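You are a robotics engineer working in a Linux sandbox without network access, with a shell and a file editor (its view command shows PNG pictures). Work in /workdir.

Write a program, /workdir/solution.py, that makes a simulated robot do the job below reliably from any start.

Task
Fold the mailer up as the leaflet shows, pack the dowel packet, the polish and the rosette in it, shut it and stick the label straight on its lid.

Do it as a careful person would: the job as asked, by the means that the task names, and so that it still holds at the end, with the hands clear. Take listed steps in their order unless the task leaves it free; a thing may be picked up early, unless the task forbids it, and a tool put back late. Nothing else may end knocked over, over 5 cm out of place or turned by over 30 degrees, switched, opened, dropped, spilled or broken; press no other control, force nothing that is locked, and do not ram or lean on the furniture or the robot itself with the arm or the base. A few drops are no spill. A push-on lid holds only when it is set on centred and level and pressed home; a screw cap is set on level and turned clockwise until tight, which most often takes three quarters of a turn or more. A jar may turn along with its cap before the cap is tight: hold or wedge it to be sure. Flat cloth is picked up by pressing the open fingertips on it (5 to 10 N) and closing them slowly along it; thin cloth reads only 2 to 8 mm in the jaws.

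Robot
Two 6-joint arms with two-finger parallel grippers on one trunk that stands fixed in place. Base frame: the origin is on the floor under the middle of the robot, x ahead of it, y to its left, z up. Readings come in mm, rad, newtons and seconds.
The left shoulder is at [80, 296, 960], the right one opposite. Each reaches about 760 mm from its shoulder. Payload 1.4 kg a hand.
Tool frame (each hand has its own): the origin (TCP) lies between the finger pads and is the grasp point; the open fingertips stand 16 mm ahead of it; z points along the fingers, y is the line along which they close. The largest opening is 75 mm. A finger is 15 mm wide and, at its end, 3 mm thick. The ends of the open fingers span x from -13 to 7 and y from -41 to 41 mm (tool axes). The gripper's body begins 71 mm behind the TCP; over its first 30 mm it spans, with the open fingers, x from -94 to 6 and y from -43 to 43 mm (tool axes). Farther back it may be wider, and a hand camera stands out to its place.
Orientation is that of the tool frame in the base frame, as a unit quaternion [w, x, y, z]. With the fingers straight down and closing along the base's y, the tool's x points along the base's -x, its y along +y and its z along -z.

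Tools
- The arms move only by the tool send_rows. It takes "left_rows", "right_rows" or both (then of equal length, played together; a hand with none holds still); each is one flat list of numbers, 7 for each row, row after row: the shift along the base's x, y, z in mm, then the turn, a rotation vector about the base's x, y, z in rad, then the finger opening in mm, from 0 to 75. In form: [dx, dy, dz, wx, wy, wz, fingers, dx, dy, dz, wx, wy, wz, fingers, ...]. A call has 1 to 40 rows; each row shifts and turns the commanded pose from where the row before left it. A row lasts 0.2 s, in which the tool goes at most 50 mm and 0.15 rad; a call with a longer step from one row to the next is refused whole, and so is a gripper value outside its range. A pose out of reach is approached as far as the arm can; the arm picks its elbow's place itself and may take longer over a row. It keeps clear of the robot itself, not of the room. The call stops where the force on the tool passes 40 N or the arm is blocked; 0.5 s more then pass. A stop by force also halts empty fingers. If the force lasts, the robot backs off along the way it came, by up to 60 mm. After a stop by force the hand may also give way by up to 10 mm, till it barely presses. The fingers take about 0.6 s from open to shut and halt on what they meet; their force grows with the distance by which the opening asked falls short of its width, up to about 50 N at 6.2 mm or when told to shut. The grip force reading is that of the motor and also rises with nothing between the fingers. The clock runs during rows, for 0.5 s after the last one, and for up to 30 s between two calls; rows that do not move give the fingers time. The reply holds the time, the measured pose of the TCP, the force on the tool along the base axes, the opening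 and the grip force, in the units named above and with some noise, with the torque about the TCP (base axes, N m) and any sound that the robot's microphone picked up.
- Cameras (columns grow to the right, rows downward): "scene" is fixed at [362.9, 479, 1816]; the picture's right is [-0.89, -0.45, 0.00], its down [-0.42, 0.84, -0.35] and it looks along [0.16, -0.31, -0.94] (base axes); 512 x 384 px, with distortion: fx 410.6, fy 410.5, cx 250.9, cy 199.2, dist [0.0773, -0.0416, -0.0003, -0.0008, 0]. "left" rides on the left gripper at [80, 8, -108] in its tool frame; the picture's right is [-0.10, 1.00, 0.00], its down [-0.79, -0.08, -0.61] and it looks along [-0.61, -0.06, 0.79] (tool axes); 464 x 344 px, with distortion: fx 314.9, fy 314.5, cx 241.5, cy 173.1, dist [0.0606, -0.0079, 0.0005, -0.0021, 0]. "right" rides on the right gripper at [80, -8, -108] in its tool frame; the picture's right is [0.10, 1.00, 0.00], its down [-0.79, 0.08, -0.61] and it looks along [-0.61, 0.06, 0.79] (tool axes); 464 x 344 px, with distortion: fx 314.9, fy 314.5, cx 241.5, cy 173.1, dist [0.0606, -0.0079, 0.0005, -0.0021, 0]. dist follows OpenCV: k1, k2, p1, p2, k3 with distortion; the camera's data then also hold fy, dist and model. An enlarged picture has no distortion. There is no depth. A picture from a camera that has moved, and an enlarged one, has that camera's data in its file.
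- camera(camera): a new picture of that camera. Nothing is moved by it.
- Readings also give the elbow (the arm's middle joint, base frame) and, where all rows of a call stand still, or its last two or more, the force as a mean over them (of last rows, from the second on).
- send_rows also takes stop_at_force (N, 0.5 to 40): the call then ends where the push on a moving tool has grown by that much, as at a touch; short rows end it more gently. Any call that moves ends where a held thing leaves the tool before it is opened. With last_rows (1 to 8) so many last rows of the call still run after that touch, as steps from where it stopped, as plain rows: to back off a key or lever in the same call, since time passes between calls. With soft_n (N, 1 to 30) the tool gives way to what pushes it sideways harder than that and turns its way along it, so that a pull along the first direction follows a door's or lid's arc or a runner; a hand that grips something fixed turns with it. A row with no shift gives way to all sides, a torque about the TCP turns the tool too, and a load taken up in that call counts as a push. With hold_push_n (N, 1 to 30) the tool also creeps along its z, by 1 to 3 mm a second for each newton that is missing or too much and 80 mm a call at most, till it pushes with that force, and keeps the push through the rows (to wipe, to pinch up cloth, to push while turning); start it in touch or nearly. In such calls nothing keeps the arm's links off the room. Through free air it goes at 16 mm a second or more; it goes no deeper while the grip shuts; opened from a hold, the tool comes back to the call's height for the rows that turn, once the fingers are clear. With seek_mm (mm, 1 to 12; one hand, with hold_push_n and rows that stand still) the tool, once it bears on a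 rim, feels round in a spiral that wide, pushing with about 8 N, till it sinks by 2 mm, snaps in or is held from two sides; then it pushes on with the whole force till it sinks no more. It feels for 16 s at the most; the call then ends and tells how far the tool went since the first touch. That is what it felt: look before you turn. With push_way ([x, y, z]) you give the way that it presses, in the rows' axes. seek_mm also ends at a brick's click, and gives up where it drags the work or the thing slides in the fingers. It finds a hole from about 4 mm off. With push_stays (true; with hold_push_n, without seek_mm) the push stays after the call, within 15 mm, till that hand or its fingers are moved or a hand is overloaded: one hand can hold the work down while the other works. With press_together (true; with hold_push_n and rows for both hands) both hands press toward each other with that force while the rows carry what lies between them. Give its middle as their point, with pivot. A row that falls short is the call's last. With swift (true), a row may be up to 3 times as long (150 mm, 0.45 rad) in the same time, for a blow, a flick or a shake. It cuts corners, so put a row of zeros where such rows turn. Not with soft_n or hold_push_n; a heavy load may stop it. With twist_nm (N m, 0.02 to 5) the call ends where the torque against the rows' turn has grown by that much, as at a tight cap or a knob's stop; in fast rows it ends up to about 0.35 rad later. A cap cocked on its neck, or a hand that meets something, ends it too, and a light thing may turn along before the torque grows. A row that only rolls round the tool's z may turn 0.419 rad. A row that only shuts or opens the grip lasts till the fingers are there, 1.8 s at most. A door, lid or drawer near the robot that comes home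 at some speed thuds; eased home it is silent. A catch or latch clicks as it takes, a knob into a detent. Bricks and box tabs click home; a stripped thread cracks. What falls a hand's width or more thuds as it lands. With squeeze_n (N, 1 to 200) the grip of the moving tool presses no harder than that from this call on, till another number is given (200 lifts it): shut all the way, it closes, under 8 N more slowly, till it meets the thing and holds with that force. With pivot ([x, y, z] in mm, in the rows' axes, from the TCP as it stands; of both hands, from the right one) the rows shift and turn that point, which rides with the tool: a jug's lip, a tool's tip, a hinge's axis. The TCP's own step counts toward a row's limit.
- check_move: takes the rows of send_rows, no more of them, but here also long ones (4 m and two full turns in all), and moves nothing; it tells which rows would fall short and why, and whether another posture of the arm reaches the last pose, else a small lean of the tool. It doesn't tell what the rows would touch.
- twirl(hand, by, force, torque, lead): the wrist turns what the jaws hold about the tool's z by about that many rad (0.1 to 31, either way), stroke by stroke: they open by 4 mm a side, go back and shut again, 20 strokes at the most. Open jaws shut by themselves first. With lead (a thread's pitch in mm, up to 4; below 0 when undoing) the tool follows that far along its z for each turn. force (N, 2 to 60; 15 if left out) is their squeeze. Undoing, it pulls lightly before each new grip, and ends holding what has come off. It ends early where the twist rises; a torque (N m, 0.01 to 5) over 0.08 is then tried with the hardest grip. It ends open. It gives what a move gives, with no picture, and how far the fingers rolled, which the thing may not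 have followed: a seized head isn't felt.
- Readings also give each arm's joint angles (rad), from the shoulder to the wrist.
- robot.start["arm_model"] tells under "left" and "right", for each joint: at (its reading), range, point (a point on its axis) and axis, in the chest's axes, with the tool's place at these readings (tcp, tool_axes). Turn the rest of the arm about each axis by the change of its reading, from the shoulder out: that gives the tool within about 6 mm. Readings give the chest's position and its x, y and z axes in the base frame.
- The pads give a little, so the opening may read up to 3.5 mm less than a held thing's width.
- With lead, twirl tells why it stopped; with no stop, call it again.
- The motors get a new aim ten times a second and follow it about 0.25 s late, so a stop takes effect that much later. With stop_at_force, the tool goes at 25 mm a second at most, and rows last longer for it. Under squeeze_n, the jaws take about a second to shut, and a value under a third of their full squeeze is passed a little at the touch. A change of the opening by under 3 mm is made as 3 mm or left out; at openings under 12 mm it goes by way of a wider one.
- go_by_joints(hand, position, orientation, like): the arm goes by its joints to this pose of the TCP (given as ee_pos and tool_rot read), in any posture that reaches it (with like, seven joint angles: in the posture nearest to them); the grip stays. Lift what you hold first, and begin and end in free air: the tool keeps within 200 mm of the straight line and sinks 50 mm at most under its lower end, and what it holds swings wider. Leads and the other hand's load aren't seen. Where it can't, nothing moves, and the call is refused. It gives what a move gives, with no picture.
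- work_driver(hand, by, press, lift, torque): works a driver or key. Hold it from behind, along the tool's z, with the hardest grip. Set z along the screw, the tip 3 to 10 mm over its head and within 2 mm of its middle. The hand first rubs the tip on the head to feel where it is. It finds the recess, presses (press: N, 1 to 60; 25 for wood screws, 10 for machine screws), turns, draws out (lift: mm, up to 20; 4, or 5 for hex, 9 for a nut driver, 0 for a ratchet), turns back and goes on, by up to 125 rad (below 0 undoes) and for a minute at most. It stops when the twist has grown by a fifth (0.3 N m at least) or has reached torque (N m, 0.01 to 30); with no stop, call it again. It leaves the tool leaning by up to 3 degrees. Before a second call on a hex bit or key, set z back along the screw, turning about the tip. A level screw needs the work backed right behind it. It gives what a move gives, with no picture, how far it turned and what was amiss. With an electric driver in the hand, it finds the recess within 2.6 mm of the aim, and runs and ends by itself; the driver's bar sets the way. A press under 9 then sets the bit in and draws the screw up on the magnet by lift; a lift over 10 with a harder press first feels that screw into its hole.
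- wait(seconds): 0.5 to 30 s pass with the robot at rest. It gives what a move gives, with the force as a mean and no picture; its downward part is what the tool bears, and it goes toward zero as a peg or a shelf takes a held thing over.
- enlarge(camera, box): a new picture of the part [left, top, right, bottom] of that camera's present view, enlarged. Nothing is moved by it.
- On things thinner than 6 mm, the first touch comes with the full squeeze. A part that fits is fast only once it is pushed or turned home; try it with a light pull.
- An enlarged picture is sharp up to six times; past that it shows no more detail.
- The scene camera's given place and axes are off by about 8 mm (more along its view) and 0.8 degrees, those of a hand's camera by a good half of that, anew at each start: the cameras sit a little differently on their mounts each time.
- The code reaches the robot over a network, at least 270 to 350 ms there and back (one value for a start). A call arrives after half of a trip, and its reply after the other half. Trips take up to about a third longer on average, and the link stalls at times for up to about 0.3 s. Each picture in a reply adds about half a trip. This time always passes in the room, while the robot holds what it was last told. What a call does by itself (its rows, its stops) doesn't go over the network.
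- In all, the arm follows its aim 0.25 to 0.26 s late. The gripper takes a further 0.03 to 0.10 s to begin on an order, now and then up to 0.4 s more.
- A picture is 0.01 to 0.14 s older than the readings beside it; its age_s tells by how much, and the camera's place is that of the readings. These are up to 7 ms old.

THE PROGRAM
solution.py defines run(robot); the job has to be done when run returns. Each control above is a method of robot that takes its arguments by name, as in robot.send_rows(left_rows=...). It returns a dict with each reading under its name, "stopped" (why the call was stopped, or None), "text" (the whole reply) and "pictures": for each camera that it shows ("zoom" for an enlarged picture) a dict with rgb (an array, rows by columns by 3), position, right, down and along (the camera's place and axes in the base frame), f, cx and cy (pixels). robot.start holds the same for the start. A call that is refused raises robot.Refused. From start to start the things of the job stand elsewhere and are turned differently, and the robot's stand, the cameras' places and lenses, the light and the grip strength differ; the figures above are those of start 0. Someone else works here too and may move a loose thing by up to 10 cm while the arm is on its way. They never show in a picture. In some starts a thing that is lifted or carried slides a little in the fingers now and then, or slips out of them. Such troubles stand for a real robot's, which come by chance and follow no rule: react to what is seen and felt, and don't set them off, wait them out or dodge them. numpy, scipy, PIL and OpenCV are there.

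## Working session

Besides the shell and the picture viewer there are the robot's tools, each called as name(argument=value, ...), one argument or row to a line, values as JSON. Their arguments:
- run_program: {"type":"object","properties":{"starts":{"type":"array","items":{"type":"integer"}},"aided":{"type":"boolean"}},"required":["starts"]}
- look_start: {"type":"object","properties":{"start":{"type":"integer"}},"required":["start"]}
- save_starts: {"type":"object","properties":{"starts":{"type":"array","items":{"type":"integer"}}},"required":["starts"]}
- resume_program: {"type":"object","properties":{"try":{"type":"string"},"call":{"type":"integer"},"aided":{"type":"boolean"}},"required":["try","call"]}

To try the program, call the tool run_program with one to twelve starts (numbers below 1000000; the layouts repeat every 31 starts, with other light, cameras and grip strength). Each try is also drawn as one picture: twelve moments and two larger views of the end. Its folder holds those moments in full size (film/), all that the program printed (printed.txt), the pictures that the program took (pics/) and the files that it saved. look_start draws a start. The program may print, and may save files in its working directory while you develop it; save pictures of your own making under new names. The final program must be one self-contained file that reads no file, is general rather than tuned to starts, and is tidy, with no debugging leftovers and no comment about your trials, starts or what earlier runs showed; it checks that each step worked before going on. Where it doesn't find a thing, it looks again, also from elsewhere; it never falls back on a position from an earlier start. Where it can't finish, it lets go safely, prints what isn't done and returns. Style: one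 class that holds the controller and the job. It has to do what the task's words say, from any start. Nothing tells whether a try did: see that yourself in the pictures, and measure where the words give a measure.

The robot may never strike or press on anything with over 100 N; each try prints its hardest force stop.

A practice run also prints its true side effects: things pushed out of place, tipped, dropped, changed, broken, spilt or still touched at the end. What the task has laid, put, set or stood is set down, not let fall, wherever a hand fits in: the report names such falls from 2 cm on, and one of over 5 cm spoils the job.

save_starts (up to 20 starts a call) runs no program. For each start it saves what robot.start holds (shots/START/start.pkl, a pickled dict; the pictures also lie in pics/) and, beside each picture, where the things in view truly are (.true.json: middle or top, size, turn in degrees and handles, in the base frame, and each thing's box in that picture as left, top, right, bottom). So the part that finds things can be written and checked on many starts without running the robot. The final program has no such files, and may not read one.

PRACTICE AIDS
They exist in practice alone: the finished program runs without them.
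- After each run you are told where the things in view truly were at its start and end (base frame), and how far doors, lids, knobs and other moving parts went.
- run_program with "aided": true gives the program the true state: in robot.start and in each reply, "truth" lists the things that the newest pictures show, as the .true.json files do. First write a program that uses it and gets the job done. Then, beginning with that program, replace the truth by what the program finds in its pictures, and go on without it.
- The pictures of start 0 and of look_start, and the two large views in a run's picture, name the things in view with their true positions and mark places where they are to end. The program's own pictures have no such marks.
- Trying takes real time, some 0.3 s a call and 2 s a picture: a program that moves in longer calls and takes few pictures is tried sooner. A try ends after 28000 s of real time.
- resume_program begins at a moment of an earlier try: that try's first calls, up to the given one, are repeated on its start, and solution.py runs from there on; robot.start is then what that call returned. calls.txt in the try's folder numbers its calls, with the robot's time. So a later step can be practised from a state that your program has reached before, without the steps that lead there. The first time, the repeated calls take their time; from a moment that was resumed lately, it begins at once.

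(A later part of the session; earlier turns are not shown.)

```bash
cd /workdir; cat dev/src/50_plan.py dev/src/60_fold.py
```

```text
    # ---------------------------------------------------------------- planning

    def lay_out(self, angles, script, choices, areas=()):
        """All the ways of a piece of work, one for each (drawback, settings), and all holds for the other hand."""
        ways = [script(*settings) for _, *settings in choices]
        cards = [card_points({**angles, **s["folds"]}) for s in ways[0]]
        work = {key: np.array([[s[key] for s in way] for way in ways], float) for key in ("tip", "R", "opening", "force")}
        return dict(work, settings=choices, ways=ways, cards=[cKDTree(card) for card in cards],
                    cost=np.array([choice[0] for choice in choices], float), holds=areas and self.holds(areas, cards))

    @staticmethod
    def holds(areas, cards, count=6000):
        """Ways to press on one of some areas (x and y limits, height, drawback), clear of the moving card."""
        rng = np.random.default_rng(1)
        opening = rng.choice((0.0, 36.0, 62.0), count)
        angles = rng.uniform((0, -58, -180), (360, 58, 180), (count, 3))
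        angles[opening > 0, 2] = 0
        Rs = Rotation.from_euler("ZYZ", angles, degrees=True).as_matrix() @ DOWN
        area, half = np.array(areas, float)[rng.integers(len(areas), size=count)], np.abs(Rs[:, :2, 1].T * opening / 2).T
        low, high = np.sort(area[:, :4].reshape(-1, 2, 2)).transpose(2, 0, 1) + [half, -half]
        tips = np.c_[low + rng.random((count, 2)) * (high - low), area[:, 4] + [sole(R) for R in Rs]]
        holds = dict(tip=np.stack([tips, tips + 10 * Z - 35 * Rs[..., 2]], 1), R=np.stack([Rs, Rs], 1),
                     opening=np.c_[opening, opening], cost=np.abs(angles[:, 1]) / 15 + area[:, 5] + 2 * (opening == 0))
        swept = cKDTree(np.unique(np.concatenate(cards).round(), axis=0))
        local = HAND[:, :3] + np.multiply.outer(opening / 2, HAND[:, 3])[..., None] * Y
        balls = holds["tip"][:, :, None] + (local @ Rs.transpose(0, 2, 1))[:, None]
        gap = swept.query(balls, distance_upper_bound=80)[0] - CARD / 2 + TOUCH[:len(HAND)] - HAND[:, 4]
        moving = [card[np.abs(card - cards[0]).max(1) > 1] for card in cards]
        moving = cKDTree(np.concatenate(moving + [cards[0][cards[0][:, 2] > area[:, 4].max() + 6]]))
        fingers = moving.query(balls[:, :, :22], distance_upper_bound=40)[0] - HAND[:22, 4]
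        k = np.flatnonzero((gap.min((1, 2)) > 4) & (fingers.min((1, 2)) > 5) & (high >= low).all(1))[:700]
        return dict({key: value[k] for key, value in holds.items()}, cards=[swept, swept])

    def rate(self, hand, options, place):
        """The options that this hand can do at a place: their numbers, their room to spare and the arm's balls."""
        M, origin = box_frame(place)
        q, slack = self.solve(hand, origin + options["tip"] @ M.T, M @ options["R"])
        k = np.flatnonzero(slack.min(1) > 0.07)
        balls = self.balls(hand, q[k], options["opening"][k])
        spare = 80 * slack[k].min(1)
        for i, card in enumerate(options["cards"]):
            spare = np.minimum(spare, self.gaps(balls[:, i], card, place, touch=TOUCH).min(1))
        return k[spare > 3], spare[spare > 3], balls[spare > 3]

    def choose(self, work, place, hands=SIDES):
        """The best hand, way and hold for a piece of work at a place, or None."""
        holds, best, (M, origin) = work["holds"], None, box_frame(place)
        for hand in hands:
            k, spare, balls = self.rate(hand, work, place)
            if len(k) and holds:
                j, free, others = self.rate(OTHER[hand], holds, place)
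                free = np.minimum(free, origin[0] + holds["tip"][j, 0] @ M[0] - self.edge - 5)
                if not len(j):
                    continue
                first = np.argsort(holds["cost"][j] - np.minimum(free, 15))[:300]
                j, free, others = j[first], free[first], others[first]
            for i in np.argsort(work["cost"][k] - np.minimum(spare, 15))[:12]:
                plan = dict(settings=work["settings"][k[i]], hand=hand, way=work["ways"][k[i]], hold=None,
                            score=min(spare[i], 15) - work["cost"][k[i]])
                if best and plan["score"] < best["score"]:
                    break
                if holds:
                    path = balls[i]
                    apart = cdist(others[:, 0].reshape(-1, 3), path.reshape(-1, 3)) - np.tile(RADII, len(path))
                    apart = np.minimum((apart.min(1).reshape(len(j), -1) - RADII).min(1) - 10, free)
                    press = needed_press(holds["tip"][j, 0], work["tip"][k[i]], work["force"][k[i]])
                    scores = np.minimum(apart, 15) - 15 - holds["cost"][j] - np.maximum(press - 9, 0)
                    scores[(apart < 3) | (press > 24)] = -np.inf
                    h = j[scores.argmax()]
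                    plan["hold"] = [stop(tip, holds["R"][h, 0], holds["opening"][h, 0]) for tip in holds["tip"][h]]
                    plan["press"] = np.clip(1.6 * press[scores.argmax()], 10, 22)
                    plan["score"] += scores.max()
                if plan["score"] > (best["score"] if best else -np.inf):
                    best = plan
        return best

    def handles(self):
        """Grips by which the mailer can be slid: a press on its base, the raised front wall's notch, or that wall."""
        angle = self.angles["front wall"]
        if angle < 14:
            return [stop(vec(0, y, CARD + 3), None) for y in (0, -75)]
        if angle < 60:
            notch = PANELS["front wall"]["hinge"] + turn(X, -angle) @ vec(0, -46.5, 0)
            return [stop(notch + R @ vec(-7, 0, 8), R, 17) for roll, pitch in product((0, -16, 16), (-18, 0, 18))
                    for R in [turn(Y, roll) @ turn(X, pitch) @ tool_axes(-Z, X)]]
        return [stop(vec(x, -51.6, 36), turn(Y, lean) @ pusher(Y, 0, 0, flip), 24) for flip in SIDES.values()
                for x, lean in ((-30, 0), (30, 25), (-30, -25))]

    def handle_pose(self, hand, grip, Ms, origins):
        tips = origins + Ms @ grip["tip"]
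        return tips, reaching(self.chain[hand]["foot"], tips) if grip["R"] is None else Ms @ grip["R"]

    def routes(self):
        """All places to which the mailer can be slid, what that costs, and a function that gives the legs there."""
        axes = [self.place[i] + step * np.arange(np.floor((low - self.place[i]) / step), (high - self.place[i]) / step + 1)
                for i, (low, high, step) in enumerate([(self.edge - 20, 580, 15), (-130, 440, 15)])]
        axes.append(self.place[2] + 7.5 * np.arange(48))
        cells = np.stack(np.meshgrid(*axes, indexing="ij"), -1)
        shape, cells = cells.shape[:3], cells.reshape(-1, 3)
        start = np.abs(cells - self.place).sum(1).argmin()
        Ms, origins = Rotation.from_euler("z", cells[:, 2:], degrees=True).as_matrix(), cells * [1, 1, 0] + TABLE * Z

        card = card_points(self.angles)
        balance = Ms[:, 0] @ card.mean(0) + origins[:, 0] - self.edge
        clearance = np.minimum(balance - 20, 30)
        rim = np.concatenate([PANELS[name]["rim"] @ R.T + t for name, (R, t) in panel_frames(self.angles).items()])
        for point in rim[np.unique(np.round(rim / 20), axis=0, return_index=True)[1]]:
            points = Ms @ point + origins
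            clearance = np.minimum(clearance, self.clearance(points) - 3)
        valid = np.flatnonzero(clearance >= min(10, clearance[start] - 2))

        tree, edges = cKDTree(card), []
        modes = [(hand, grip) for hand, grip in product(SIDES, self.handles())
                 if grip["R"] is None or (tree.query(grip["tip"] + HAND[22:, :3] @ grip["R"].T)[0] > HAND[22:, 4] + 6).all()]
        size, number = len(cells), np.arange(len(cells)).reshape(shape)
        for m, (hand, grip) in enumerate(modes, 1):
            q, slack = self.solve(hand, *self.handle_pose(hand, grip, Ms[valid], origins[valid]))
            k = (slack > 0.08) & ((grip["R"] is not None) | (cells[valid, 2] == cells[start, 2]))
            k &= (grip["R"] is not None) | (origins[valid, 0] + Ms[valid, 0] @ grip["tip"] > self.edge + 15)
            k[k] = self.gaps(self.balls(hand, q[k], grip["opening"]), touch=TOUCH).min(1) > 5
            usable = np.zeros(size, bool)
            usable[valid[k]] = True
            here = valid[k]
            edges += [(here, here + m * size, np.full(len(here), 300.0 + m)), (here + m * size, here, np.ones(len(here)))]
            for step in product((-1, 0, 1), repeat=3):
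                there = np.roll(number, step, (0, 1, 2)).ravel()[here]
                ok = usable[there] & (np.abs(cells[there] - cells[here])[:, :2].max(1) < 16) & any(step)
                weight = np.linalg.norm(np.multiply(step, (15, 15, 20))) * (1 + (30 - clearance[there[ok]]) / 10)
                edges.append((here[ok] + m * size, there[ok] + m * size, weight))
        a, b, weight = (np.concatenate(part) for part in zip(*edges))
        cost, previous = dijkstra(csr_matrix((weight, (a, b)), ((len(modes) + 1) * size,) * 2), indices=start,
                                  return_predecessors=True)
        k = np.flatnonzero(np.isfinite(cost[:size]) & (clearance > 14) & (balance > 50))

        def first_leg(i):
            nodes = [k[i]]
            if k[i] == start:
                return None
            while nodes[0] != start:
                nodes.insert(0, previous[nodes[0]])
            nodes = np.array(nodes[1:])
            end = np.flatnonzero(nodes < size)[0]
            path = cells[nodes[:end] % size]
            path[:, 2] = np.unwrap(path[:, 2], period=360)
            return *modes[nodes[0] // size - 1], path

        return cells[k], cost[k] + 15 * (30 - clearance[k]), first_leg

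    def best_place(self, works, places, costs):
        """The number of the place that suits the first piece of work and as many of the next as can be."""
        pool = self.rng.permutation(len(places))[:2500]
        Ms = Rotation.from_euler("z", places[pool, 2:], degrees=True).as_matrix()
        origins, ease, going = places[pool] * [1, 1, 0] + TABLE * Z, -costs[pool] / 1500, np.ones(len(pool), bool)
        for work in works:
            few, best = self.rng.permutation(len(work["ways"]))[:40], np.zeros(len(pool))
            tips, Rs = work["tip"][few, 1::3], work["R"][few, 1::3]
            for hand in SIDES:
                slack = self.solve(hand, origins[going, None, None] + np.einsum("pij,wsj->pwsi", Ms[going], tips),
                                   Ms[going, None, None] @ Rs)[1].min(2)
                best[going] = np.maximum(best[going], np.clip(slack - 0.05, 0, 0.2).sum(1))
            going &= best > 0
            ease += going * (2 + np.minimum(best, 2) / 2)
        tried, best = [], (0, None)
        for i in pool[np.argsort(-ease)]:
            if len(tried) >= (40 if best[0] > 50 * len(works) else 120):
                break
            if any(np.abs(np.r_[places[i, :2] - p[:2], 3 * wrap(places[i, 2] - p[2])]).max() < 25 for p in tried):
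                continue
            tried.append(places[i])
            total = -costs[i] / 150
            for n, work in enumerate(works):
                plan = total + 75 * (len(works) - n) > best[0] and self.choose(work, places[i])
                if not plan:
                    break
                total += 60 + plan["score"]
            if total > best[0]:
                best = total, i
        self.note("best", best[0], len(works), len(tried))
        return best[1]

    # ---------------------------------------------------------------- the ways of the fingers

    @staticmethod
    def base_area(xs=(-70, 70), ys=(-36, 36)):
        return [(*xs, *ys, CARD, 0)]

    @staticmethod
    def side_areas(angles):
        """Where the side walls can be held down: flat on the table, or on their tops once they are rolled."""
        return [(s * inner, s * outer, -38, 38, z, drawback) for side, s in SIDES.items()
                for inner, outer, z, drawback, ready in [(103, 140, CARD, 2, angles[f"{side} outer wall"] < 4),
                                                         (158, 190, CARD, 3, angles[f"{side} outer wall"] < 4),
                                                         (87, 92.4, 56, 1, angles[f"{side} inner wall"] > 80)] if ready]

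    def scoop_work(self, angles, name):
        """The pad of an open finger catches the far edge of a row of flat panels and lifts them round a crease."""
        panel = PANELS[name]
        push, reach = -panel["out"], ROWS[name][1]

        def script(across, lean, flip):
            R = pusher(push, 5, lean, flip)
            hinge = (panel["hinge"] + across * panel["axis"] + flip * 35 * R[:, 1]) * [1, 1, 0] + sole(R, 70) * Z
            way = [stop(hinge - (reach + 5) * push + height * Z, R, 70) for height in (40, 0)]
            for angle in np.linspace(0, 40, 6):
                tipped = turn(panel["axis"], angle)
                force = tipped @ (5 * push + (angle > 0) * panel["moment"] / reach * Z)
                way.append(stop(hinge - reach * tipped @ push, R, 70, {name: angle}, force))
            return way

        choices = [(abs(lean) / 8, *rest, lean, flip) for *rest, lean, flip in
                   product((-27, 27), (-24, -12, 0, 12, 24), (1, -1))]
        return self.lay_out(angles, script, choices, self.base_area())

    def notch_work(self, angles):
        """The fingers spread in the front wall's notch and lift the wall."""
        hinge = PANELS["front wall"]["hinge"]

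        def script(share, lean, flip):
            R = pusher(X, 0, lean, flip)
            way = [stop(vec(0, -105, height), R) for height in (40, 0)]
            for angle in np.linspace(0, 45, 6):
                tipped = turn(X, -angle)
                grip = hinge + tipped @ (-46 * Y)
                held = turn(X, -share * angle)
                way.append(stop(grip + held @ vec(0, -6.4, -1.5), held @ R, 18, {"front wall": angle},
                                tipped @ Z * min(angle / 8, 1) * PANELS["front wall"]["moment"] / 46))
            return way

        choices = [(10 * (0.6 - share) + abs(lean) / 3, share, lean, flip)
                   for share, lean, flip in product((0.6, 0.4, 0.2), (-2, -8, -15), (1, -1))]
        return self.lay_out(angles, script, choices, self.base_area(ys=(-30, 15)))

    @staticmethod
    def swing_way(angles, name, top, across, tilts, lean, flip):
        """The shut fingers go under the end of a raised row of panels and push it round its first crease."""
        panel, rest, (last, length) = PANELS[name], angles[name], ROWS[name]
        way = []
        for angle in rest + (top - rest) * np.linspace(0, 1, int((top - rest) / 14) + 3) ** 1.2:
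            reach = min(length - 13, np.interp(angle, (75, 120), (187, 80)))
            point = (panel["hinge"] + across * panel["axis"] + reach * panel["out"]) * [1, 1, 0]
            chain = [n for n in PANELS[last]["chain"][:-1] if (point - PANELS[n]["hinge"]) @ panel["out"] > 0]
            R = pusher(-panel["out"], np.interp(angle, (45, 130), tilts), lean, flip)
            push = spring(name, rest, angle) / (reach + 3)
            folds = {**bowed(angles, chain[:-1], point, push), name: angle}
            tip, normal = touching({**angles, **folds}, chain[0], point, R, 0)
            tip[2] = max(tip[2], 1.5 + sole(R))
            way.append(stop(tip, R, 0, folds, push * normal))
        first = way[0]
        outside = first["tip"] + np.interp(rest, (15, 60), (26, 14)) * panel["out"] + 14 * max(-cos(rest), 0) * Z
        return [stop(outside + 45 * Z + 8 * panel["out"], first["R"]), stop(outside, first["R"])] + way

    def swing_work(self, angles, name, top):
        areas = self.side_areas(angles) if top > 130 else self.base_area(ys=(-36, 2))
        offsets = (-75, -30, 30, 75) if name == "front wall" else (-52, 0, 52)
        choices = [(abs(lean) / 10 + abs(tilts[0] - 45) / 5, across, tilts, lean, flip) for across, tilts, lean, flip in
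                   product(offsets, ((45, 45), (45, 20), (35, 0)), (-35, -15, 0, 15, 35), (1, -1))]
        return self.lay_out(angles, lambda *settings: self.swing_way(angles, name, top, *settings), choices, areas)

    def ear_work(self, angles, name, top):
        """The shut fingers sweep an ear round toward its wall, which gives way a little."""
        panel, rest, wall = PANELS[name], angles[name], PANELS[name]["parent"]
        point, inward = vec(panel["hinge"][0], 1.05 * panel["hinge"][1], 0) + 31 * panel["out"], -PANELS[wall]["out"]
        steps = [{name: angle, wall: angles[wall] + np.interp(angle - rest, (0, 15), (0, 1))
                  * np.interp(angle, (20, 90, 150), (6, 0, -10))} for angle in np.linspace(rest, top, 10)]

        def script(slope, veer, roll):
            way = []
            for folds in steps:
                R = tool_axes(-panel["out"] * cos(slope) - Z * sin(slope), inward) @ turn(Z, roll)
                R = turn(cross(panel["out"], inward), np.interp(folds[name], (30, 130), veer)) @ R
                tip, normal = touching({**angles, **folds}, name, point, R, 0)
                way.append(stop(tip, R, 0, folds, normal * spring(name, rest, folds[name]) / 31))
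            first = way[0]
            outside = first["tip"] + 10 * (panel["out"] * sin(rest) - inward * cos(rest))
            return [stop(outside - back * first["R"][:, 2], first["R"]) for back in (55, 0)] + way

        choices = [(abs(slope - 50) / 15 + abs(veer[0]) / 10 + (roll % 180 > 0), slope, veer, roll) for slope, veer, roll in
                   product((30, 42, 55, 70), ((0, 0), (0, 30), (-20, -20), (-20, 10), (15, 35)), range(0, 360, 45))]
        return self.lay_out(angles, script, choices, self.base_area() + self.side_areas(angles))

    def tuck_work(self, angles, top):
        """The jaws grip the tuck by a corner and turn it about its crease."""
        def script(side, slant, flip):
            R = tool_axes(vec(-side * sin(slant), -cos(slant), 0), flip * Z)
            tip, way = vec(side * 48, 222, CARD / 2), []
            for angle in np.linspace(angles["tuck"], top, 7):
                frames = panel_frames({**angles, "tuck": angle})
                way.append(stop(frames["tuck"][0] @ tip + frames["tuck"][1], frames["tuck"][0] @ R, 0, {"tuck": angle}))
            first = way[0]
            return [stop(first["tip"] - back * first["R"][:, 2], first["R"], 36) for back in (60, 0)] + way

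        choices = [(abs(slant - 60) / 15, side, slant, flip)
                   for side, slant, flip in product((1, -1), (30, 45, 60, 70, 80), (1, -1))]
        return self.lay_out(angles, script, choices, self.base_area() + self.side_areas(angles))

    def roll_work(self, angles, side):
        """The fingers raise a side wall, push its inner part over and down, and pinch the double wall together."""
        s, (outer, top, inner) = SIDES[side], (f"{side} {part}" for part in ("outer wall", "wall top", "inner wall"))
        push = -s * X

        def script(across, tilt, lean, flip):
            way = self.swing_way(angles, outer, 88, across, (tilt, -20), lean / 2, flip)
            point, rolled = vec(s * 189, way[-1]["tip"][1], 0), angles[top] + angles[inner]
            for angle in np.linspace(min(rolled, 100), 125, 6):
                folds = {outer: 90, top: min(angle, 90), inner: max(angle - 90, 0)}
                R = pusher(push, 12, lean, flip)
                pad, normal = touching({**angles, **folds}, inner, point, R, flip)
                opening = np.interp(angle, (0, 90, 125), (40, 56, 44))
                way.append(stop(pad - flip * opening / 2 * R[:, 1], R, opening, folds,
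                                normal * spring(top, rolled / 2, max(angle, rolled + 5)) / 38))
            for angle, opening, x, z in ((60, 30, 81, 22), (90, 14, 89, 20)):
                way.append(stop(vec(s * x, point[1], z), pusher(push, 0, lean, flip), opening, {**folds, inner: angle}))
            return way

        choices = [(lean / 15 + (45 - tilt) / 5 + abs(y) / 12, s * y, tilt, -s * lean, flip) for y, tilt, lean, flip in
                   product((-12, 0, 12), (45, 35), (15, 25, 35, 45), (1, -1))]
        return self.lay_out(angles, script, choices, self.base_area((-10 * s, -70 * s)))
```

```bash
cd /workdir; cat dev/src/70_do.py dev/src/80_job.py dev/src/45_inspect.py
```

```text
    # ---------------------------------------------------------------- working on the card

    def at(self, tip, R=None, opening=None, force=None, **_):
        """A stop for a move, from its values in the box's frame."""
        M, origin = box_frame(self.place)
        pushes = force is not None and force.any()
        return origin + M @ tip, None if R is None else M @ R, opening, M @ force if pushes else None

    def tip(self, hand):
        M, origin = box_frame(self.place)
        return (self.pose(hand)[0] - origin) @ M

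    def touch_down(self, hand, tip):
        """Lower the fingers till they bear on what lies at about this place; tells how much higher they are."""
        self.move(hand, self.at(tip + 8 * Z), step=12, exact=3)
        self.move(hand, self.at(tip + 3 * Z), exact=1.2)
        self.move(hand, self.at(tip, force=-3 * Z), self.at(tip, force=-5 * Z))
        self.st(hand, "touch")
        return (self.tip(hand)[2] - tip[2]) * Z

    def hold_down(self, hand, hold, force):
        tip = hold[0]["tip"]
        self.go(hand, *self.at(**hold[1])[:3])
        self.move(hand, self.at(tip + 5 * Z), step=12, exact=2.5)
        self.move(hand, self.at(tip), *(self.at(tip, force=-share * force * Z) for share in (0.3, 0.6, 1)), step=6)

    def lift_off(self, hand, hold):
        self.move(hand, self.at(hold[0]["tip"] + 4 * Z), self.at(**hold[1]), step=12)

    def follow(self, hand, way, most=3.0):
        """Go along a way stop by stop, adding up to so much to the planned push to stay on it."""
        extra = 0 * Z
        for s in way + way[-1:]:
            if self.move(hand, self.at(**{**s, "force": s["force"] + extra}), step=12)["stopped"]:
                break
            self.st(hand, f"{[round(a) for a in s['folds'].values()]} plan {s['force'].round(1)} extra {extra.round(1)}")
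            self.watch()
            J = box_frame(self.place)[0].T @ self.true_pose(hand, self.aim[hand])[2][:3]
            extra = extra + 0.7 * np.linalg.solve(J / STIFFNESS @ J.T + 0.3 * np.eye(3), s["tip"] - self.tip(hand))
            extra *= min(1, most / np.linalg.norm(extra))

    def swing(self, hand, way):
        self.move(hand, self.at(**way[1]), step=12, exact=1.5)
        self.follow(hand, way[2:])
        self.peek()
        self.retrace(hand, way)

    def retrace(self, hand, way):
        """Go back along a way, so that the card springs back gently."""
        self.move(hand, *(self.at(**{**s, "force": None}) for s in way[-2::-1]), step=25)

    def roll(self, hand, way):
        self.move(hand, self.at(**way[1]), step=12, exact=1.5)
        self.follow(hand, way[2:])
        self.peek()

    def scoop(self, hand, way):
        lift = self.touch_down(hand, way[1]["tip"])
        way = [{**s, "tip": s["tip"] + lift} for s in way]
        self.move(hand, self.at(way[2]["tip"], force=1.3 * way[2]["force"] - 3 * Z), step=3, rest=2)
        self.st(hand, "loaded")
        self.move(hand, *(self.at(**s) for s in way[2:]), step=5, rest=2)
        self.st(hand, "up")
        self.peek()
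        self.move(hand, self.at(way[-1]["tip"]), self.at(way[-1]["tip"] - 25 * unit(way[2]["force"])), step=8)

    def lift_by_notch(self, hand, way):
        tip = way[1]["tip"] + self.touch_down(hand, way[1]["tip"])
        self.look(hand, (170, 110, 310, 215))
        self.move(hand, self.at(tip, None, way[2]["opening"], vec(0, 1.5, -4)), step=3, rest=2)
        self.st(hand, "spread")
        self.look(hand, (170, 110, 310, 215))
        lift = (self.tip(hand)[2] - way[1]["tip"][2]) * Z
        way = [{**s, "tip": s["tip"] + lift} for s in way]
        self.follow(hand, way[3:])
        self.look(hand, (170, 110, 310, 215))
        self.peek()
        self.move(hand, *(self.at(**{**s, "force": None}) for s in way[-2:4:-1]))
        self.move(hand, (None, None, 0), rest=1)
        self.move(hand, self.at(self.tip(hand) + vec(0, -25, 25)))

    def carry_out(self, plan, action):
        """One hand holds the card down while the other works."""
        hand, hold = plan["hand"], plan["hold"]
        self.note("plan", hand, plan["settings"], plan["score"], hold[0]["tip"], hold[0]["R"][:, 2], hold[0]["R"][:, 1], hold[0]["opening"], plan["press"])
        self.park(*SIDES)
        self.hold_down(OTHER[hand], hold, plan["press"])
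        self.st(OTHER[hand], "hold")
        self.go(hand, *self.at(**plan["way"][0])[:3])
        self.refine(hand)
        action(hand, plan["way"])
        self.park(hand)
        self.lift_off(OTHER[hand], hold)

    def slide(self, hand, grip, path):
        """Take the mailer by a handle and slide it through a row of places."""
        def pose(place):
            return self.handle_pose(hand, grip, *box_frame(place))

        self.park(OTHER[hand])
        tip, R = pose(self.place)
        pressed, spread = grip["R"] is None, 0 < grip["opening"] < 20
        free, held = (0, grip["opening"]) if spread else (grip["opening"], 0)
        self.go(hand, tip - 45 * R[:, 2], R, free)
        self.refine(hand)
        path = uniform_filter1d(np.r_[[self.place], path[1:], path[-1:]], 3, axis=0, mode="nearest")
        self.move(hand, pose(self.place), step=12, exact=None if pressed else 1.2)
        self.move(hand, (*pose(self.place), held, -6 * Z if pressed else None), rest=1)
        self.st(hand, "taken")
        for first in range(1, len(path), 4):
            if spread and self.width(hand) > held - 0.6 or not spread and not pressed and self.width(hand) < 0.8:
                break
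            stops = []
            for place in path[first:first + 4]:
                ahead = unit(pose(place)[0] - pose(self.place)[0] + 1e-6)
                stops.append((*pose(place), held, 3 * ahead - 6 * Z if pressed else None))
                self.place = place
            self.move(hand, *stops, step=10)
            self.st(hand, "slid")
        tip, R = self.pose(hand)
        self.place = self.place + (tip - pose(self.place)[0]) * [1, 1, 0]
        self.move(hand, (tip, None, free), rest=1)
        self.move(hand, (tip - 45 * R[:, 2],))

    # ---------------------------------------------------------------- the job

    def next_fold(self, angles):
        """The fold that comes next: its name, its work, its action, what may come of it and what should."""
        def end_height(name):
            face, reach = ROWS[name]
            R, t = panel_frames(angles)[face]
            return (R @ ((PANELS[name]["hinge"] + reach * PANELS[name]["out"]) * [1, 1, 0]) + t)[2]

        def swing(name, top, **others):
            return (f"raise the {name}", lambda: self.swing_work(angles, name, top), self.swing,
                    {name: range(0, 110, 6), **others}, {name: sprung(top)})

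        if end_height("front wall") < 5.5:
            return ("lift the front wall", lambda: self.notch_work(angles), self.lift_by_notch,
                    {"front wall": range(0, 30, 4)}, {"front wall": 15})
        if angles["front wall"] < 33:
            return swing("front wall", 88)
        if end_height("back wall") < 8:
            return ("lift the lid", lambda: self.scoop_work(angles, "back wall"), self.scoop,
                    {"back wall": (0, 6, 12), "lid": (0, 6, 12, 18)}, {"lid": 6})
        if angles["back wall"] < 82:
            return swing("back wall", 160, lid=(0, 8, 16, 28))
        if angles["front wall"] < 81:
            return swing("front wall", 166)
        for ear in (f"{side} {end} ear" for side in SIDES for end in ("back", "front")):
            if angles[ear] < 76:
                return (f"turn in the {ear}", lambda: self.ear_work(angles, ear, 160), self.swing,
                        {ear: range(-10, 110, 10)}, {ear: sprung(158)})
        for side in SIDES:
            outer, top, inner = (f"{side} {part}" for part in ("outer wall", "wall top", "inner wall"))
            if end_height(outer) < 7 and angles[outer] < 45:
                return (f"lift the {outer}", lambda: self.scoop_work(angles, outer), self.scoop,
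                        {outer: range(0, 30, 5)}, {outer: 12})
            if angles[inner] < 85:
                return (f"roll the {outer}", lambda: self.roll_work(angles, side), self.roll,
                        {outer: (10, 45, 90), top: (0, 45, 90), inner: (0, 45, 90)}, {outer: 90, top: 90, inner: 90})
        return None

    def relocate(self, works):
        """Slide the mailer to where the first of these pieces of work can be done, and as many more as can be."""
        target = None
        for _ in range(7):
            places, costs, first_leg = self.routes()
            if target is None:
                i = self.best_place(works, places, costs)
                if i is None:
                    raise Failure("there is no place at which the hands reach the mailer")
                target = places[i]
            offsets = np.c_[places[:, :2] - target[:2], 3 * wrap(places[:, 2] - target[2])]
            leg = first_leg(np.linalg.norm(offsets, axis=1).argmin())
            self.note("target", target, leg and (leg[0], len(leg[2]), leg[2][-1]))
            if leg is None:
                target = None
                continue
            self.slide(*leg)
            self.check()
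            if np.linalg.norm(np.r_[self.place[:2] - target[:2], 3 * wrap(self.place[2] - target[2])]) < 30:
                plan, target = self.choose(works[0], self.place), None
                if plan:
                    return plan
        raise Failure("the mailer could not be slid to where the hands reach it")

    def fold_once(self):
        """Make the next fold and see what came of it; tells its name, or None if all are made."""
        fold = self.next_fold(self.angles)
        if fold is None:
            return None
        name, lay_out, action, outcomes, aim = fold
        works = [lay_out()]
        plan = self.choose(works[0], self.place)
        self.note("fold", name, plan and plan["score"])
        if plan is None or plan["score"] < -12:
            angles = {**self.angles, **aim}
            while len(works) < 4 and (fold := self.next_fold(angles)):
                works.append(fold[1]())
                angles = {**angles, **fold[4]}
            plan = self.relocate(works)
            self.mark("relocated")
        self.carry_out(plan, action)
        self.angles = {**self.angles, **aim}
        self.check(guesses(**outcomes))
        self.mark(name)
        return name

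    # ---------------------------------------------------------------- inspecting the folds

    def likeness(self, pic, angles):
        """How well the mailer, folded so, explains a picture's edges and its card-coloured parts."""
        M, origin = box_frame(self.place)
        eye, R, frames = (pic["at"] - origin) @ M, M.T @ pic["R"], panel_frames(angles)
        if "card" not in pic:
            uv = np.argwhere(pic["hidden"][::6, ::6] == 0)[:, ::-1] * 6.0
            _, red, yellow = self.tints(pic)
            pic["card"] = rays(uv, pic), sample(np.clip(np.minimum(red / 0.08, yellow / 0.12), 0, 1), uv) - 0.5
        _, _, uv, out, bare = self.outline(pic, eye, R, frames)
        step = self.steps(pic, uv, out, bare, 2)[1].max(1)
        edges = np.clip(step / np.where(bare, 20, 10), 0, 1) - 0.55
        return edges.sum() + 0.6 * pic["card"][1][cast(eye, pic["card"][0] @ M, frames)[0] >= 0].sum()

    def viewpoints(self, names, hands):
        """Hands and postures from which these flaps show their angles well, the best first."""
        M, origin = box_frame(self.place)
        frames, groups = panel_frames(self.angles), {True: [], False: []}
        for name, (R, t) in frames.items():
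            rim = PANELS[name]["rim"][::3] @ R.T + t
            groups[bool(set(PANELS[name]["chain"]) & set(names))].append(np.c_[rim, np.tile(R[:, 2], (len(rim), 1))])
        anchor = np.concatenate(groups[False])
        flaps, found = np.concatenate(groups[True] or [anchor]), []
        liking = (0, 1, 1, 0.3) if names else (0, 0.5, 0.9, 1)
        for hand in hands:
            q, eyes, Rs = self.views(hand, origin + M @ flaps[:, :3].mean(0), 40, (250, 430), 2000)
            eyes, Rs = (eyes - origin) @ M, M.T @ Rs
            sights = flaps[:, :3] - eyes[:, None]
            facing = np.abs(dot(unit(sights), flaps[:, 3:]))
            worth = self.in_view(hand, flaps[:, :3], eyes, Rs) * np.interp(facing, (0.2, 0.4, 0.75, 1), liking)
            worth *= np.interp(np.linalg.norm(sights, axis=-1), (250, 500), (1, 0.4))
            worth *= (0.3 + np.minimum(self.in_view(hand, anchor[:, :3], eyes, Rs).mean(1), 0.7))[:, None]
            for i in np.argsort(-worth.mean(1))[:25]:
                clear = cast(eyes[i], sights[i], frames)[1] > 0.96
                found.append(((worth[i] * clear).mean() - 0.03 * np.abs(q[i] - self.aim[hand]).max(), hand, q[i]))
        return [view[1:] for view in sorted(found, key=lambda view: -view[0])]

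    def inspect(self, guesses=({},), hands=SIDES):
        """Look at the mailer with a hand's camera; take its place, and its folds from the likeliest of the guesses."""
        names, tried = list(guesses[0]), []
        self.park(*SIDES)
        for hand, q in self.viewpoints(names, hands):
            if len(tried) == 4 or any(hand == h and np.abs(q - done).max() < 0.4 for h, done in tried):
                continue
            try:
                self.park(OTHER[hand])
                self.travel(hand, q)
            except Failure:
                continue
            tried.append((hand, q))
            if self.judge(self.look(hand), guesses):
                return
            if len(tried) == 2:
                self.find_again()
        raise Failure("the mailer cannot be made out")

    def judge(self, pic, guesses):
        before, names = (self.place, self.angles), list(guesses[0])
        loose = {name: 1.5 for name, angle in self.angles.items() if abs(angle) > 3}
        fit = self.fit_edges(pic, (0.4, 0.002), (6, 2), reaches=(20, 12, 8, 5, 3, 2), without=names)
        if fit is not None and fit["hit"].mean() > 0.4:
            self.place = fit["place"]
        self.angles = max(({**self.angles, **guess} for guess in guesses), key=lambda angles: self.likeness(pic, angles))
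        fit = self.fit_edges(pic, (0.4, 0.002), (3, 1), {**loose, **dict.fromkeys(names, 6)}, reaches=(8, 5, 3, 2, 2))
        if fit is not None:
            flaps = np.isin(fit["panel"], [i for i, n in enumerate(NAMES) if set(PANELS[n]["chain"]) & set(names)])
            self.note("judge", fit["hit"].mean() * 100, len(fit["hit"]), fit["hit"][flaps].sum(), flaps.sum())
            if fit["hit"].mean() > 0.55 and (not names or fit["hit"][flaps].sum() > max(8, 0.5 * flaps.sum())):
                self.place, self.angles = fit["place"], fit["angles"]
                return True
        self.place, self.angles = before
        return False

    def find_again(self):
        """Search the scene picture for the mailer, which is not where it was."""
        self.park(*SIDES)
        pic, start = self.zoom(box_frame(self.place)[1], 800), self.place
        found = self.find_blank(pic, np.arange(-40, 41, 4) + start[2])
        if found is not None:
            self.place = found
            fit = self.fit_edges(pic, (0, 0), (15, 5))
            self.place = fit["place"] if fit is not None and fit["hit"].mean() > 0.4 else start

    def refine(self, hand):
        """Correct the mailer's place with the camera of the hand that is about to work on it."""
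        fit = self.fit_edges(self.look(hand), (0.3, 0.0015), (3, 1), reaches=(14, 9, 6, 4, 3, 2))
        if fit is not None and fit["hit"].mean() > 0.5:
            self.note("refine", fit["place"] - self.place, fit["hit"].mean() * 100, len(fit["hit"]), fit["spread"][6:9])
            self.place = fit["place"]
```

```bash
cd /workdir; cat dev/wrap.py dev/exp.py dev/dry.py dev/off.py dev/ed.py dev/l.sh dev/build.sh
```

```text
import pickle,json,sys,os,time,traceback,glob,subprocess
from job import *
def fmt(x):
    if isinstance(x,(np.ndarray,float,np.floating)): return np.round(x,1).tolist()
    return x
LOC={'mailer':(0,0),'mailer back wall':(0,78.2),'mailer front wall':(0,-77.8),'mailer lid':(0,154.4)}
for s_,n_ in((1,'right'),(-1,'left')):
    for k_,v_ in{'back ear':(112,76.7),'front ear':(112.2,-76.6),'inner wall':(178.8,0),'outer wall':(120,0),'wall top':(149.8,0),'lid wing':(101,155.4)}.items():LOC[f'mailer {n_} {k_}']=(s_*v_[0],v_[1])
def truepose(T):
    T=[t for t in T if t['name'] in LOC and t['centre'][2]<743]
    a=np.array([complex(*LOC[t['name']]) for t in T]);b=np.array([complex(*t['centre'][:2]) for t in T])
    z=((b-b.mean())*np.conj(a-a.mean())).sum();z/=abs(z);o=b.mean()-z*a.mean();return vec(o.real,o.imag,np.degrees(np.angle(z)))
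STD={'time','chest position','chest axes'}|{h+'_'+k for h in SIDES for k in('ee_pos','tool_rot','wrist_force','moment','gripper_width','grip_force','joint angles','elbow')}
def short(n): return ''.join(w[0] for w in n.split())
def pname(t): return t['name'][7:].replace('lid wing','wing').replace('lid tuck','tuck').replace('tuck flap','tuck')
class Dev(MailerJob):
    def __init__(s,robot,resume=None):
        f=open('log.txt','w')
        if resume:
            s.__dict__.update(pickle.load(open(glob.glob(f'/workdir/runs/{resume[0]}*/st_{resume[1]}.pkl')[0],'rb')));s.robot=robot
            if s.feeder is None: s.feeder=np.zeros((0,3))
            s.map_room();s.__dict__.setdefault('away',['right','left'])
            if 'friction' not in s.__dict__: s.friction={h:FRICTION.copy() for h in SIDES};s.doubt={h:np.diag(DOUBT**2) for h in SIDES}
        else:
            s.n=0;s.truth={};s.fresh=[];super().__init__(robot);s.upd(robot.start)
        s.f=f;s.keep=True
    def upd(s,r):
        if r.get('truth'): s.fresh=[t['name'] for t in r['truth']]
        for t in r.get('truth') or []: s.truth[t['name']]=t
    def say(s,*a): print(f'[{s.n}]',*map(fmt,a),file=s.f,flush=True)
    note=say
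    def mark(s,name=''):
        pickle.dump({k:v for k,v in s.__dict__.items() if k not in('robot','f','room')},open(f'st_{s.n}.pkl','wb'));s.say('MARK',name,'t',s.now['time'])
    def call(s,name,**k):
        before={h:s.joints(h) for h in SIDES};r=super().call(name,**k);s.n+=1;s.upd(r)
        if name=='send_rows' and getattr(s,'verbose',0):
            for h in SIDES:
                if h+'_rows' in k:
                    D=lambda a:' '.join(f'{v:5.2f}' for v in np.degrees(a));q=s.joints(h);M,o=box_frame(s.place)
                    s.say(h[0],len(k[h+'_rows'])//7,'dq',D(q-before[h]),'| lag',D(s.command[h]-q),'| e',D(s.aim[h]-s.links(h)),'| w',D(s.friction[h]),(s.pose(h)[0]-s.goal(h)[0])@M)
        if r.get('stopped'): s.say('STOPPED',r['stopped'])
        for l in r['text'].split('\n'):
            if name=='send_rows' and l.split(':')[0] not in STD and 'joints allow' not in l and 'mean force' not in l and 'stops so far' not in l and 'stopped in' not in l: s.say('TEXT',l[:300])
        return r
    def play(s,plans,**k):
        s.lastplan=[a for a,_ in list(plans.values())[0]]
        return super().play(plans,**k)
    def look(s,hand=None,box=None):
        pic=super().look(hand,box)
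        if s.keep:
            name=f"p{s.n:04d}{(hand or 's')[0]}"
            cv2.imwrite(name+'.png',pic['rgb'][:,:,::-1])
            d={k:v for k,v in pic.items() if k not in('rgb','warmth','light','hidden')}
            d.update(hidden=cv2.imencode('.png',pic['hidden'])[1],truth={n:s.truth[n] for n in s.fresh},place=s.place,angles=dict(s.angles),poses={h:(*s.pose(h),s.width(h),s.links(h)) for h in SIDES})
            pickle.dump(d,open(name+'.pic','wb'))
        return pic
    def tang(s):
        return ' '.join(short(pname(t))+'='+str(int(t['now'])) for t in s.truth.values() if t.get('now') and t['name'] in s.fresh)
    def take_truth(s):
        for t in s.truth.values():
            if 'now' in t and pname(t) in s.angles and t['name'] in s.fresh: s.angles[pname(t)]=float(t['now'])
    def st(s,h,tag=''):
        p,R=s.pose(h);g,G=s.goal(h);M,o=box_frame(s.place)
        s.say(tag,h[0],'tipM',(p-o)@M,'err',(p-g)@M,'rerr',np.degrees(np.linalg.norm(log(R@G.T))),'F',s.force(h)@M,'g',s.width(h))
    def tq(s,h,tag=''):
        q=s.joints(h);p,R,pts,ax=s.forward(h,q);J=np.vstack([cross(ax,p-pts).T/1000,ax.T]);t=-J.T@np.r_[s.force(h),s.now[h+'_moment']];lag=s.command[h]-q
        s.say(tag,h[0],'lag',np.degrees(lag),'tq',np.round(t,2).tolist(),'K',(t/lag).round().tolist(),'F',s.force(h))
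    def W(s,p,R=None,g=None,F=None):
        M,o=box_frame(s.place)
        return (None if p is None else o+M@vec(*p),None if R is None else M@R,g,None if F is None else M@vec(*F))
    def snap(s,name='',p=(0,0,20),w=420):
        pic=s.zoom(s.W(p)[0],w);t=s.truth.get('mailer inside');s.say(name,s.tang(),'| in',t and (t.get('top'),t['yaw']));return pic
    def watch(s):
        if getattr(s,'watching',0): s.peek('')
    def peek(s,tag='peek'):
        if getattr(s,'peeking',1): s.snap(tag,w=520,p=(0,30,30))
    def check(s,guesses=({},),hands=SIDES):
        if getattr(s,'trust',0):
            s.park(*SIDES);s.snap('trust',w=520,p=(0,30,30));s.take_truth();guesses=[{n:s.angles[n] for n in guesses[0]}]
        t=time.time();s.inspect(guesses,hands);s.say('seen',s.place,' '.join(f'{short(n)}={a:.0f}' for n,a in s.angles.items() if abs(a)>.5),'| true',s.tang(),s.tplace(),round(time.time()-t,1))
    def tplace(s):
        t=s.truth.get('mailer inside');m=s.truth.get('mailer');return t and (t.get('top') or t.get('centre'),t['yaw']),m and (m['centre'],m['yaw'])
def loadpic(f):
    d=pickle.load(open(f[:-4]+'.pic','rb'));d['rgb']=cv2.imread(f[:-4]+'.png')[:,:,::-1].copy();d['hidden']=cv2.imdecode(d['hidden'],0)
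    rgb=cv2.GaussianBlur(d['rgb'].astype(np.float32),(0,0),.7);d['warmth']=1.25*rgb[...,0]-rgb[...,2];d['light']=100*np.log(rgb.mean(2)+20)
    return d
def loadstate(run,n):
    s=Dev.__new__(Dev);s.__dict__.update(pickle.load(open(glob.glob(f'/workdir/runs/{run}*/st_{n}.pkl')[0],'rb')));s.f=sys.stdout;s.__dict__.setdefault("away",["right","left"]);s.map_room();return s

from wrap import *
def load(b,h):
    J=b.true_pose(h,b.joints(h))[2][:3];t=STIFFNESS*(b.command[h]-b.joints(h)-b.way[h]*FRICTION);w=1/(STIFFNESS*FRICTION)
    return np.linalg.lstsq(J.T*w[:,None],t*w,rcond=None)[0]@box_frame(b.place)[0]
def slide_to(b,target):
    target=vec(*target)
    for _ in range(4):
        places,costs,first_leg=b.routes()
        off=np.c_[places[:,:2]-target[:2],3*wrap(places[:,2]-target[2])]
        leg=first_leg(np.linalg.norm(off,axis=1).argmin());b.note('leg',leg and (leg[0],leg[1]['tip'].round(),len(leg[2]),leg[2][-1].round()))
        if leg is None: break
        b.slide(*leg);b.check()
        if np.linalg.norm(np.r_[b.place[:2]-target[:2],3*wrap(b.place[2]-target[2])])<20: break
    b.mark('slid')
"""kinematic dry run"""
from off import *
class Dry(MailerJob):
    def __init__(s,b,quiet=True):
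        s.__dict__.update(b.__dict__);s.__dict__.pop('note',0);s.quiet=quiet;s.rows=0;s.legs=0;s.w={h:0. for h in SIDES};s.lines=[]
    def note(s,*a):
        if not s.quiet: print('   ',*map(fmt,a),flush=True)
    say=note
    def mark(s,*a):pass
    def st(s,*a):pass
    def watch(s):pass
    def peek(s,*a):pass
    def joints(s,h): return s.aim[h] if h in s.aim else super().joints(h)
    def links(s,h): return s.joints(h)
    def width(s,h): return 13.4 if 16<s.grip[h]<19 else max(s.grip[h],2.)
    def play(s,plans,**k):
        for h,p in plans.items(): s.grip[h]=p[-1][1];s.command[h]=p[-1][0]
        s.rows+=max(map(len,plans.values()))+5
        return dict(stopped=None,text='')
    def learn_friction(s,*a):pass
    def look(s,*a):pass
    def zoom(s,*a):pass
    def refine(s,*a):pass
    def judge(s,*a):return True
    def check(s,*a,**k):s.inspect(*a,**k)
    def slide(s,*a): s.legs+=1;super().slide(*a)
    def carry_out(s,plan,action):
        s.lines.append(f"{plan['hand'][0]} {plan['score']:.0f}");super().carry_out(plan,action)
def whole(b,steps=99):
    t=time.time()
    try:
        for _ in range(steps):
            legs=b.legs;name=b.fold_once()
            if not name: break
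            print(f'  {short(name)}:{b.lines[-1]}'+(f' @{b.legs-legs}{b.place.round().astype(int).tolist()}' if b.legs>legs else ''),end='',flush=True)
    except Failure as e: print(' FAIL',e,traceback.format_exc() if not b.quiet else [f.name for f in traceback.extract_tb(e.__traceback__)][1:],end='')
    print(f'  | {b.rows*.2:.0f}s cpu {time.time()-t:.0f}')
if __name__=='__main__':
    for a in sys.argv[1:]:
        print(a,end=' ')
        if ':' in a: r,n=a.split(':');whole(Dry(loadstate(r,int(n)),quiet=False))
        else: whole(Dry(world(int(a))))
from wrap import *
class Fake:
    class Refused(Exception): pass
    def __init__(s,i): s.start=pickle.load(open(f'/workdir/shots/{i}/start.pkl','rb'))
    def camera(s,camera): return dict(pictures={camera:dict(s.start['pictures'][camera])})
    def enlarge(s,camera,box):
        p=dict(s.start['pictures'][camera]);p['rgb']=p['rgb'];return dict(pictures={'zoom':p})
def fake(i):
    b=MailerJob(Fake(i));T=json.load(open(glob.glob(f'/workdir/shots/{i}/pics/*scene*.true.json')[0]))
    return b,{t['name']:t for t in (T if isinstance(T,list) else T['things'])}
def sheet(ims,n,name='a'):
    ims=list(ims)
    while len(ims)%n: ims.append(ims[0]*0)
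    cv2.imwrite(f'/workdir/pics/{name}.png',np.vstack([np.hstack(ims[i:i+n]) for i in range(0,len(ims),n)]))
LAY=pickle.load(open('/workdir/dev/layouts.pkl','rb'))
def world(i):
    b,T=fake(i);L=LAY[i];b.place=L['place'].copy();b.edge=L['edge'];b.end=L['end'];c=L['clutter'];b.clutter=c[(c[:,0]>b.edge+360)|((c[:,1]>380)&(c[:,2]<770)&(c[:,0]>b.edge+120))]
    b.note=lambda *a:print('   ',*map(fmt,a))
    if 'label' in T: b.note_label((vec(*T['label']['centre']),T['label']['yaw']-90))
    else: b.note_label((vec(T['label feeder']['centre'][0]-43,T['label feeder']['centre'][1],815),180))
    b.things={n:dict(middle=vec(*T[n]['centre']),yaw=T[n]['yaw'],points=block(T[n]['centre'],THINGS[n],T[n]['yaw'])) for n in THINGS if n in T}
    b.map_room();return b
def diag(b,w,place,room=None,top=3):
    M,o=box_frame(place)
    for hand in SIDES:
        q,sl=b.solve(hand,o+w['tip']@M.T,M@w['R']);balls=b.balls(hand,q,w['opening'])
        G=np.stack([b.gaps(balls[:,i],c,place,touch=TOUCH) for i,c in enumerate(w['cards'])],1)
        sp=np.minimum(G.min((1,2)),80*sl.min(1)-2.6)
        for i in np.argsort(-sp)[:top]:
            s_,k=np.unravel_index(G[i].argmin(),G[i].shape);lo,hi=b.chain[hand]['range'].T;j=sl[i].argmin()
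            print(hand,i,w.get('settings',[0]*999)[i],'gap',G[i].min().round(1),'stop',s_,'ball',k,HAND[k].tolist() if k<len(HAND) else ARM[k-len(HAND)],'at',((balls[i,s_,k]-o)@M).round(),'slack',sl[i].min().round(2),'stop',j,'joint',np.minimum(q[i,j]-lo,hi-q[i,j]).argmin())
        if w['holds']: print('  holds for',OTHER[hand],len(b.rate(OTHER[hand],w['holds'],place)[0]),'of',len(w['holds']['tip']))
import re
def sub(f,a,b,n=1):
    p='/workdir/dev/src/'+f if not f.startswith('/') else f;s=open(p).read()
    assert s.count(a)>=1,('missing',f,a[:60])
    assert n==0 or s.count(a)==n,('count',s.count(a),a[:60])
    open(p,'w').write(s.replace(a,b))
def fn(f,name,new):
    """replace a whole method/function (with decorators) by new text"""
    p='/workdir/dev/src/'+f;s=open(p).read()
    m=re.search(r'^( *)(@staticmethod\n *)?def '+name+r'\(',s,re.M);assert m,name
    ind=m.group(1);rest=s[m.end():]
    e=re.search(r'\n+(?='+(ind+r'(def |@|# -)' if ind else r'\S')+')',rest)
    end=m.end()+(e.start() if e else len(rest.rstrip('\n')))
    if not new.strip(): s=s[:m.start()].rstrip('\n')+s[end:]
    else: s=s[:m.start()]+new.strip('\n')+s[end:]
    open(p,'w').write(s)
def add(f,new):
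    p='/workdir/dev/src/'+f;s=open(p).read() if __import__('os').path.exists(p) else ''
    open(p,'w').write(s.rstrip('\n')+('\n\n' if s else '\n')+new.strip('\n')+'\n')
#!/bin/sh
d=$(ls -d /workdir/runs/${1:-*}* | tail -1); echo $d; cut -c1-${2:-260} $d/log.txt
#!/bin/sh
cat /workdir/dev/src/*.py > /workdir/dev/job.py
```

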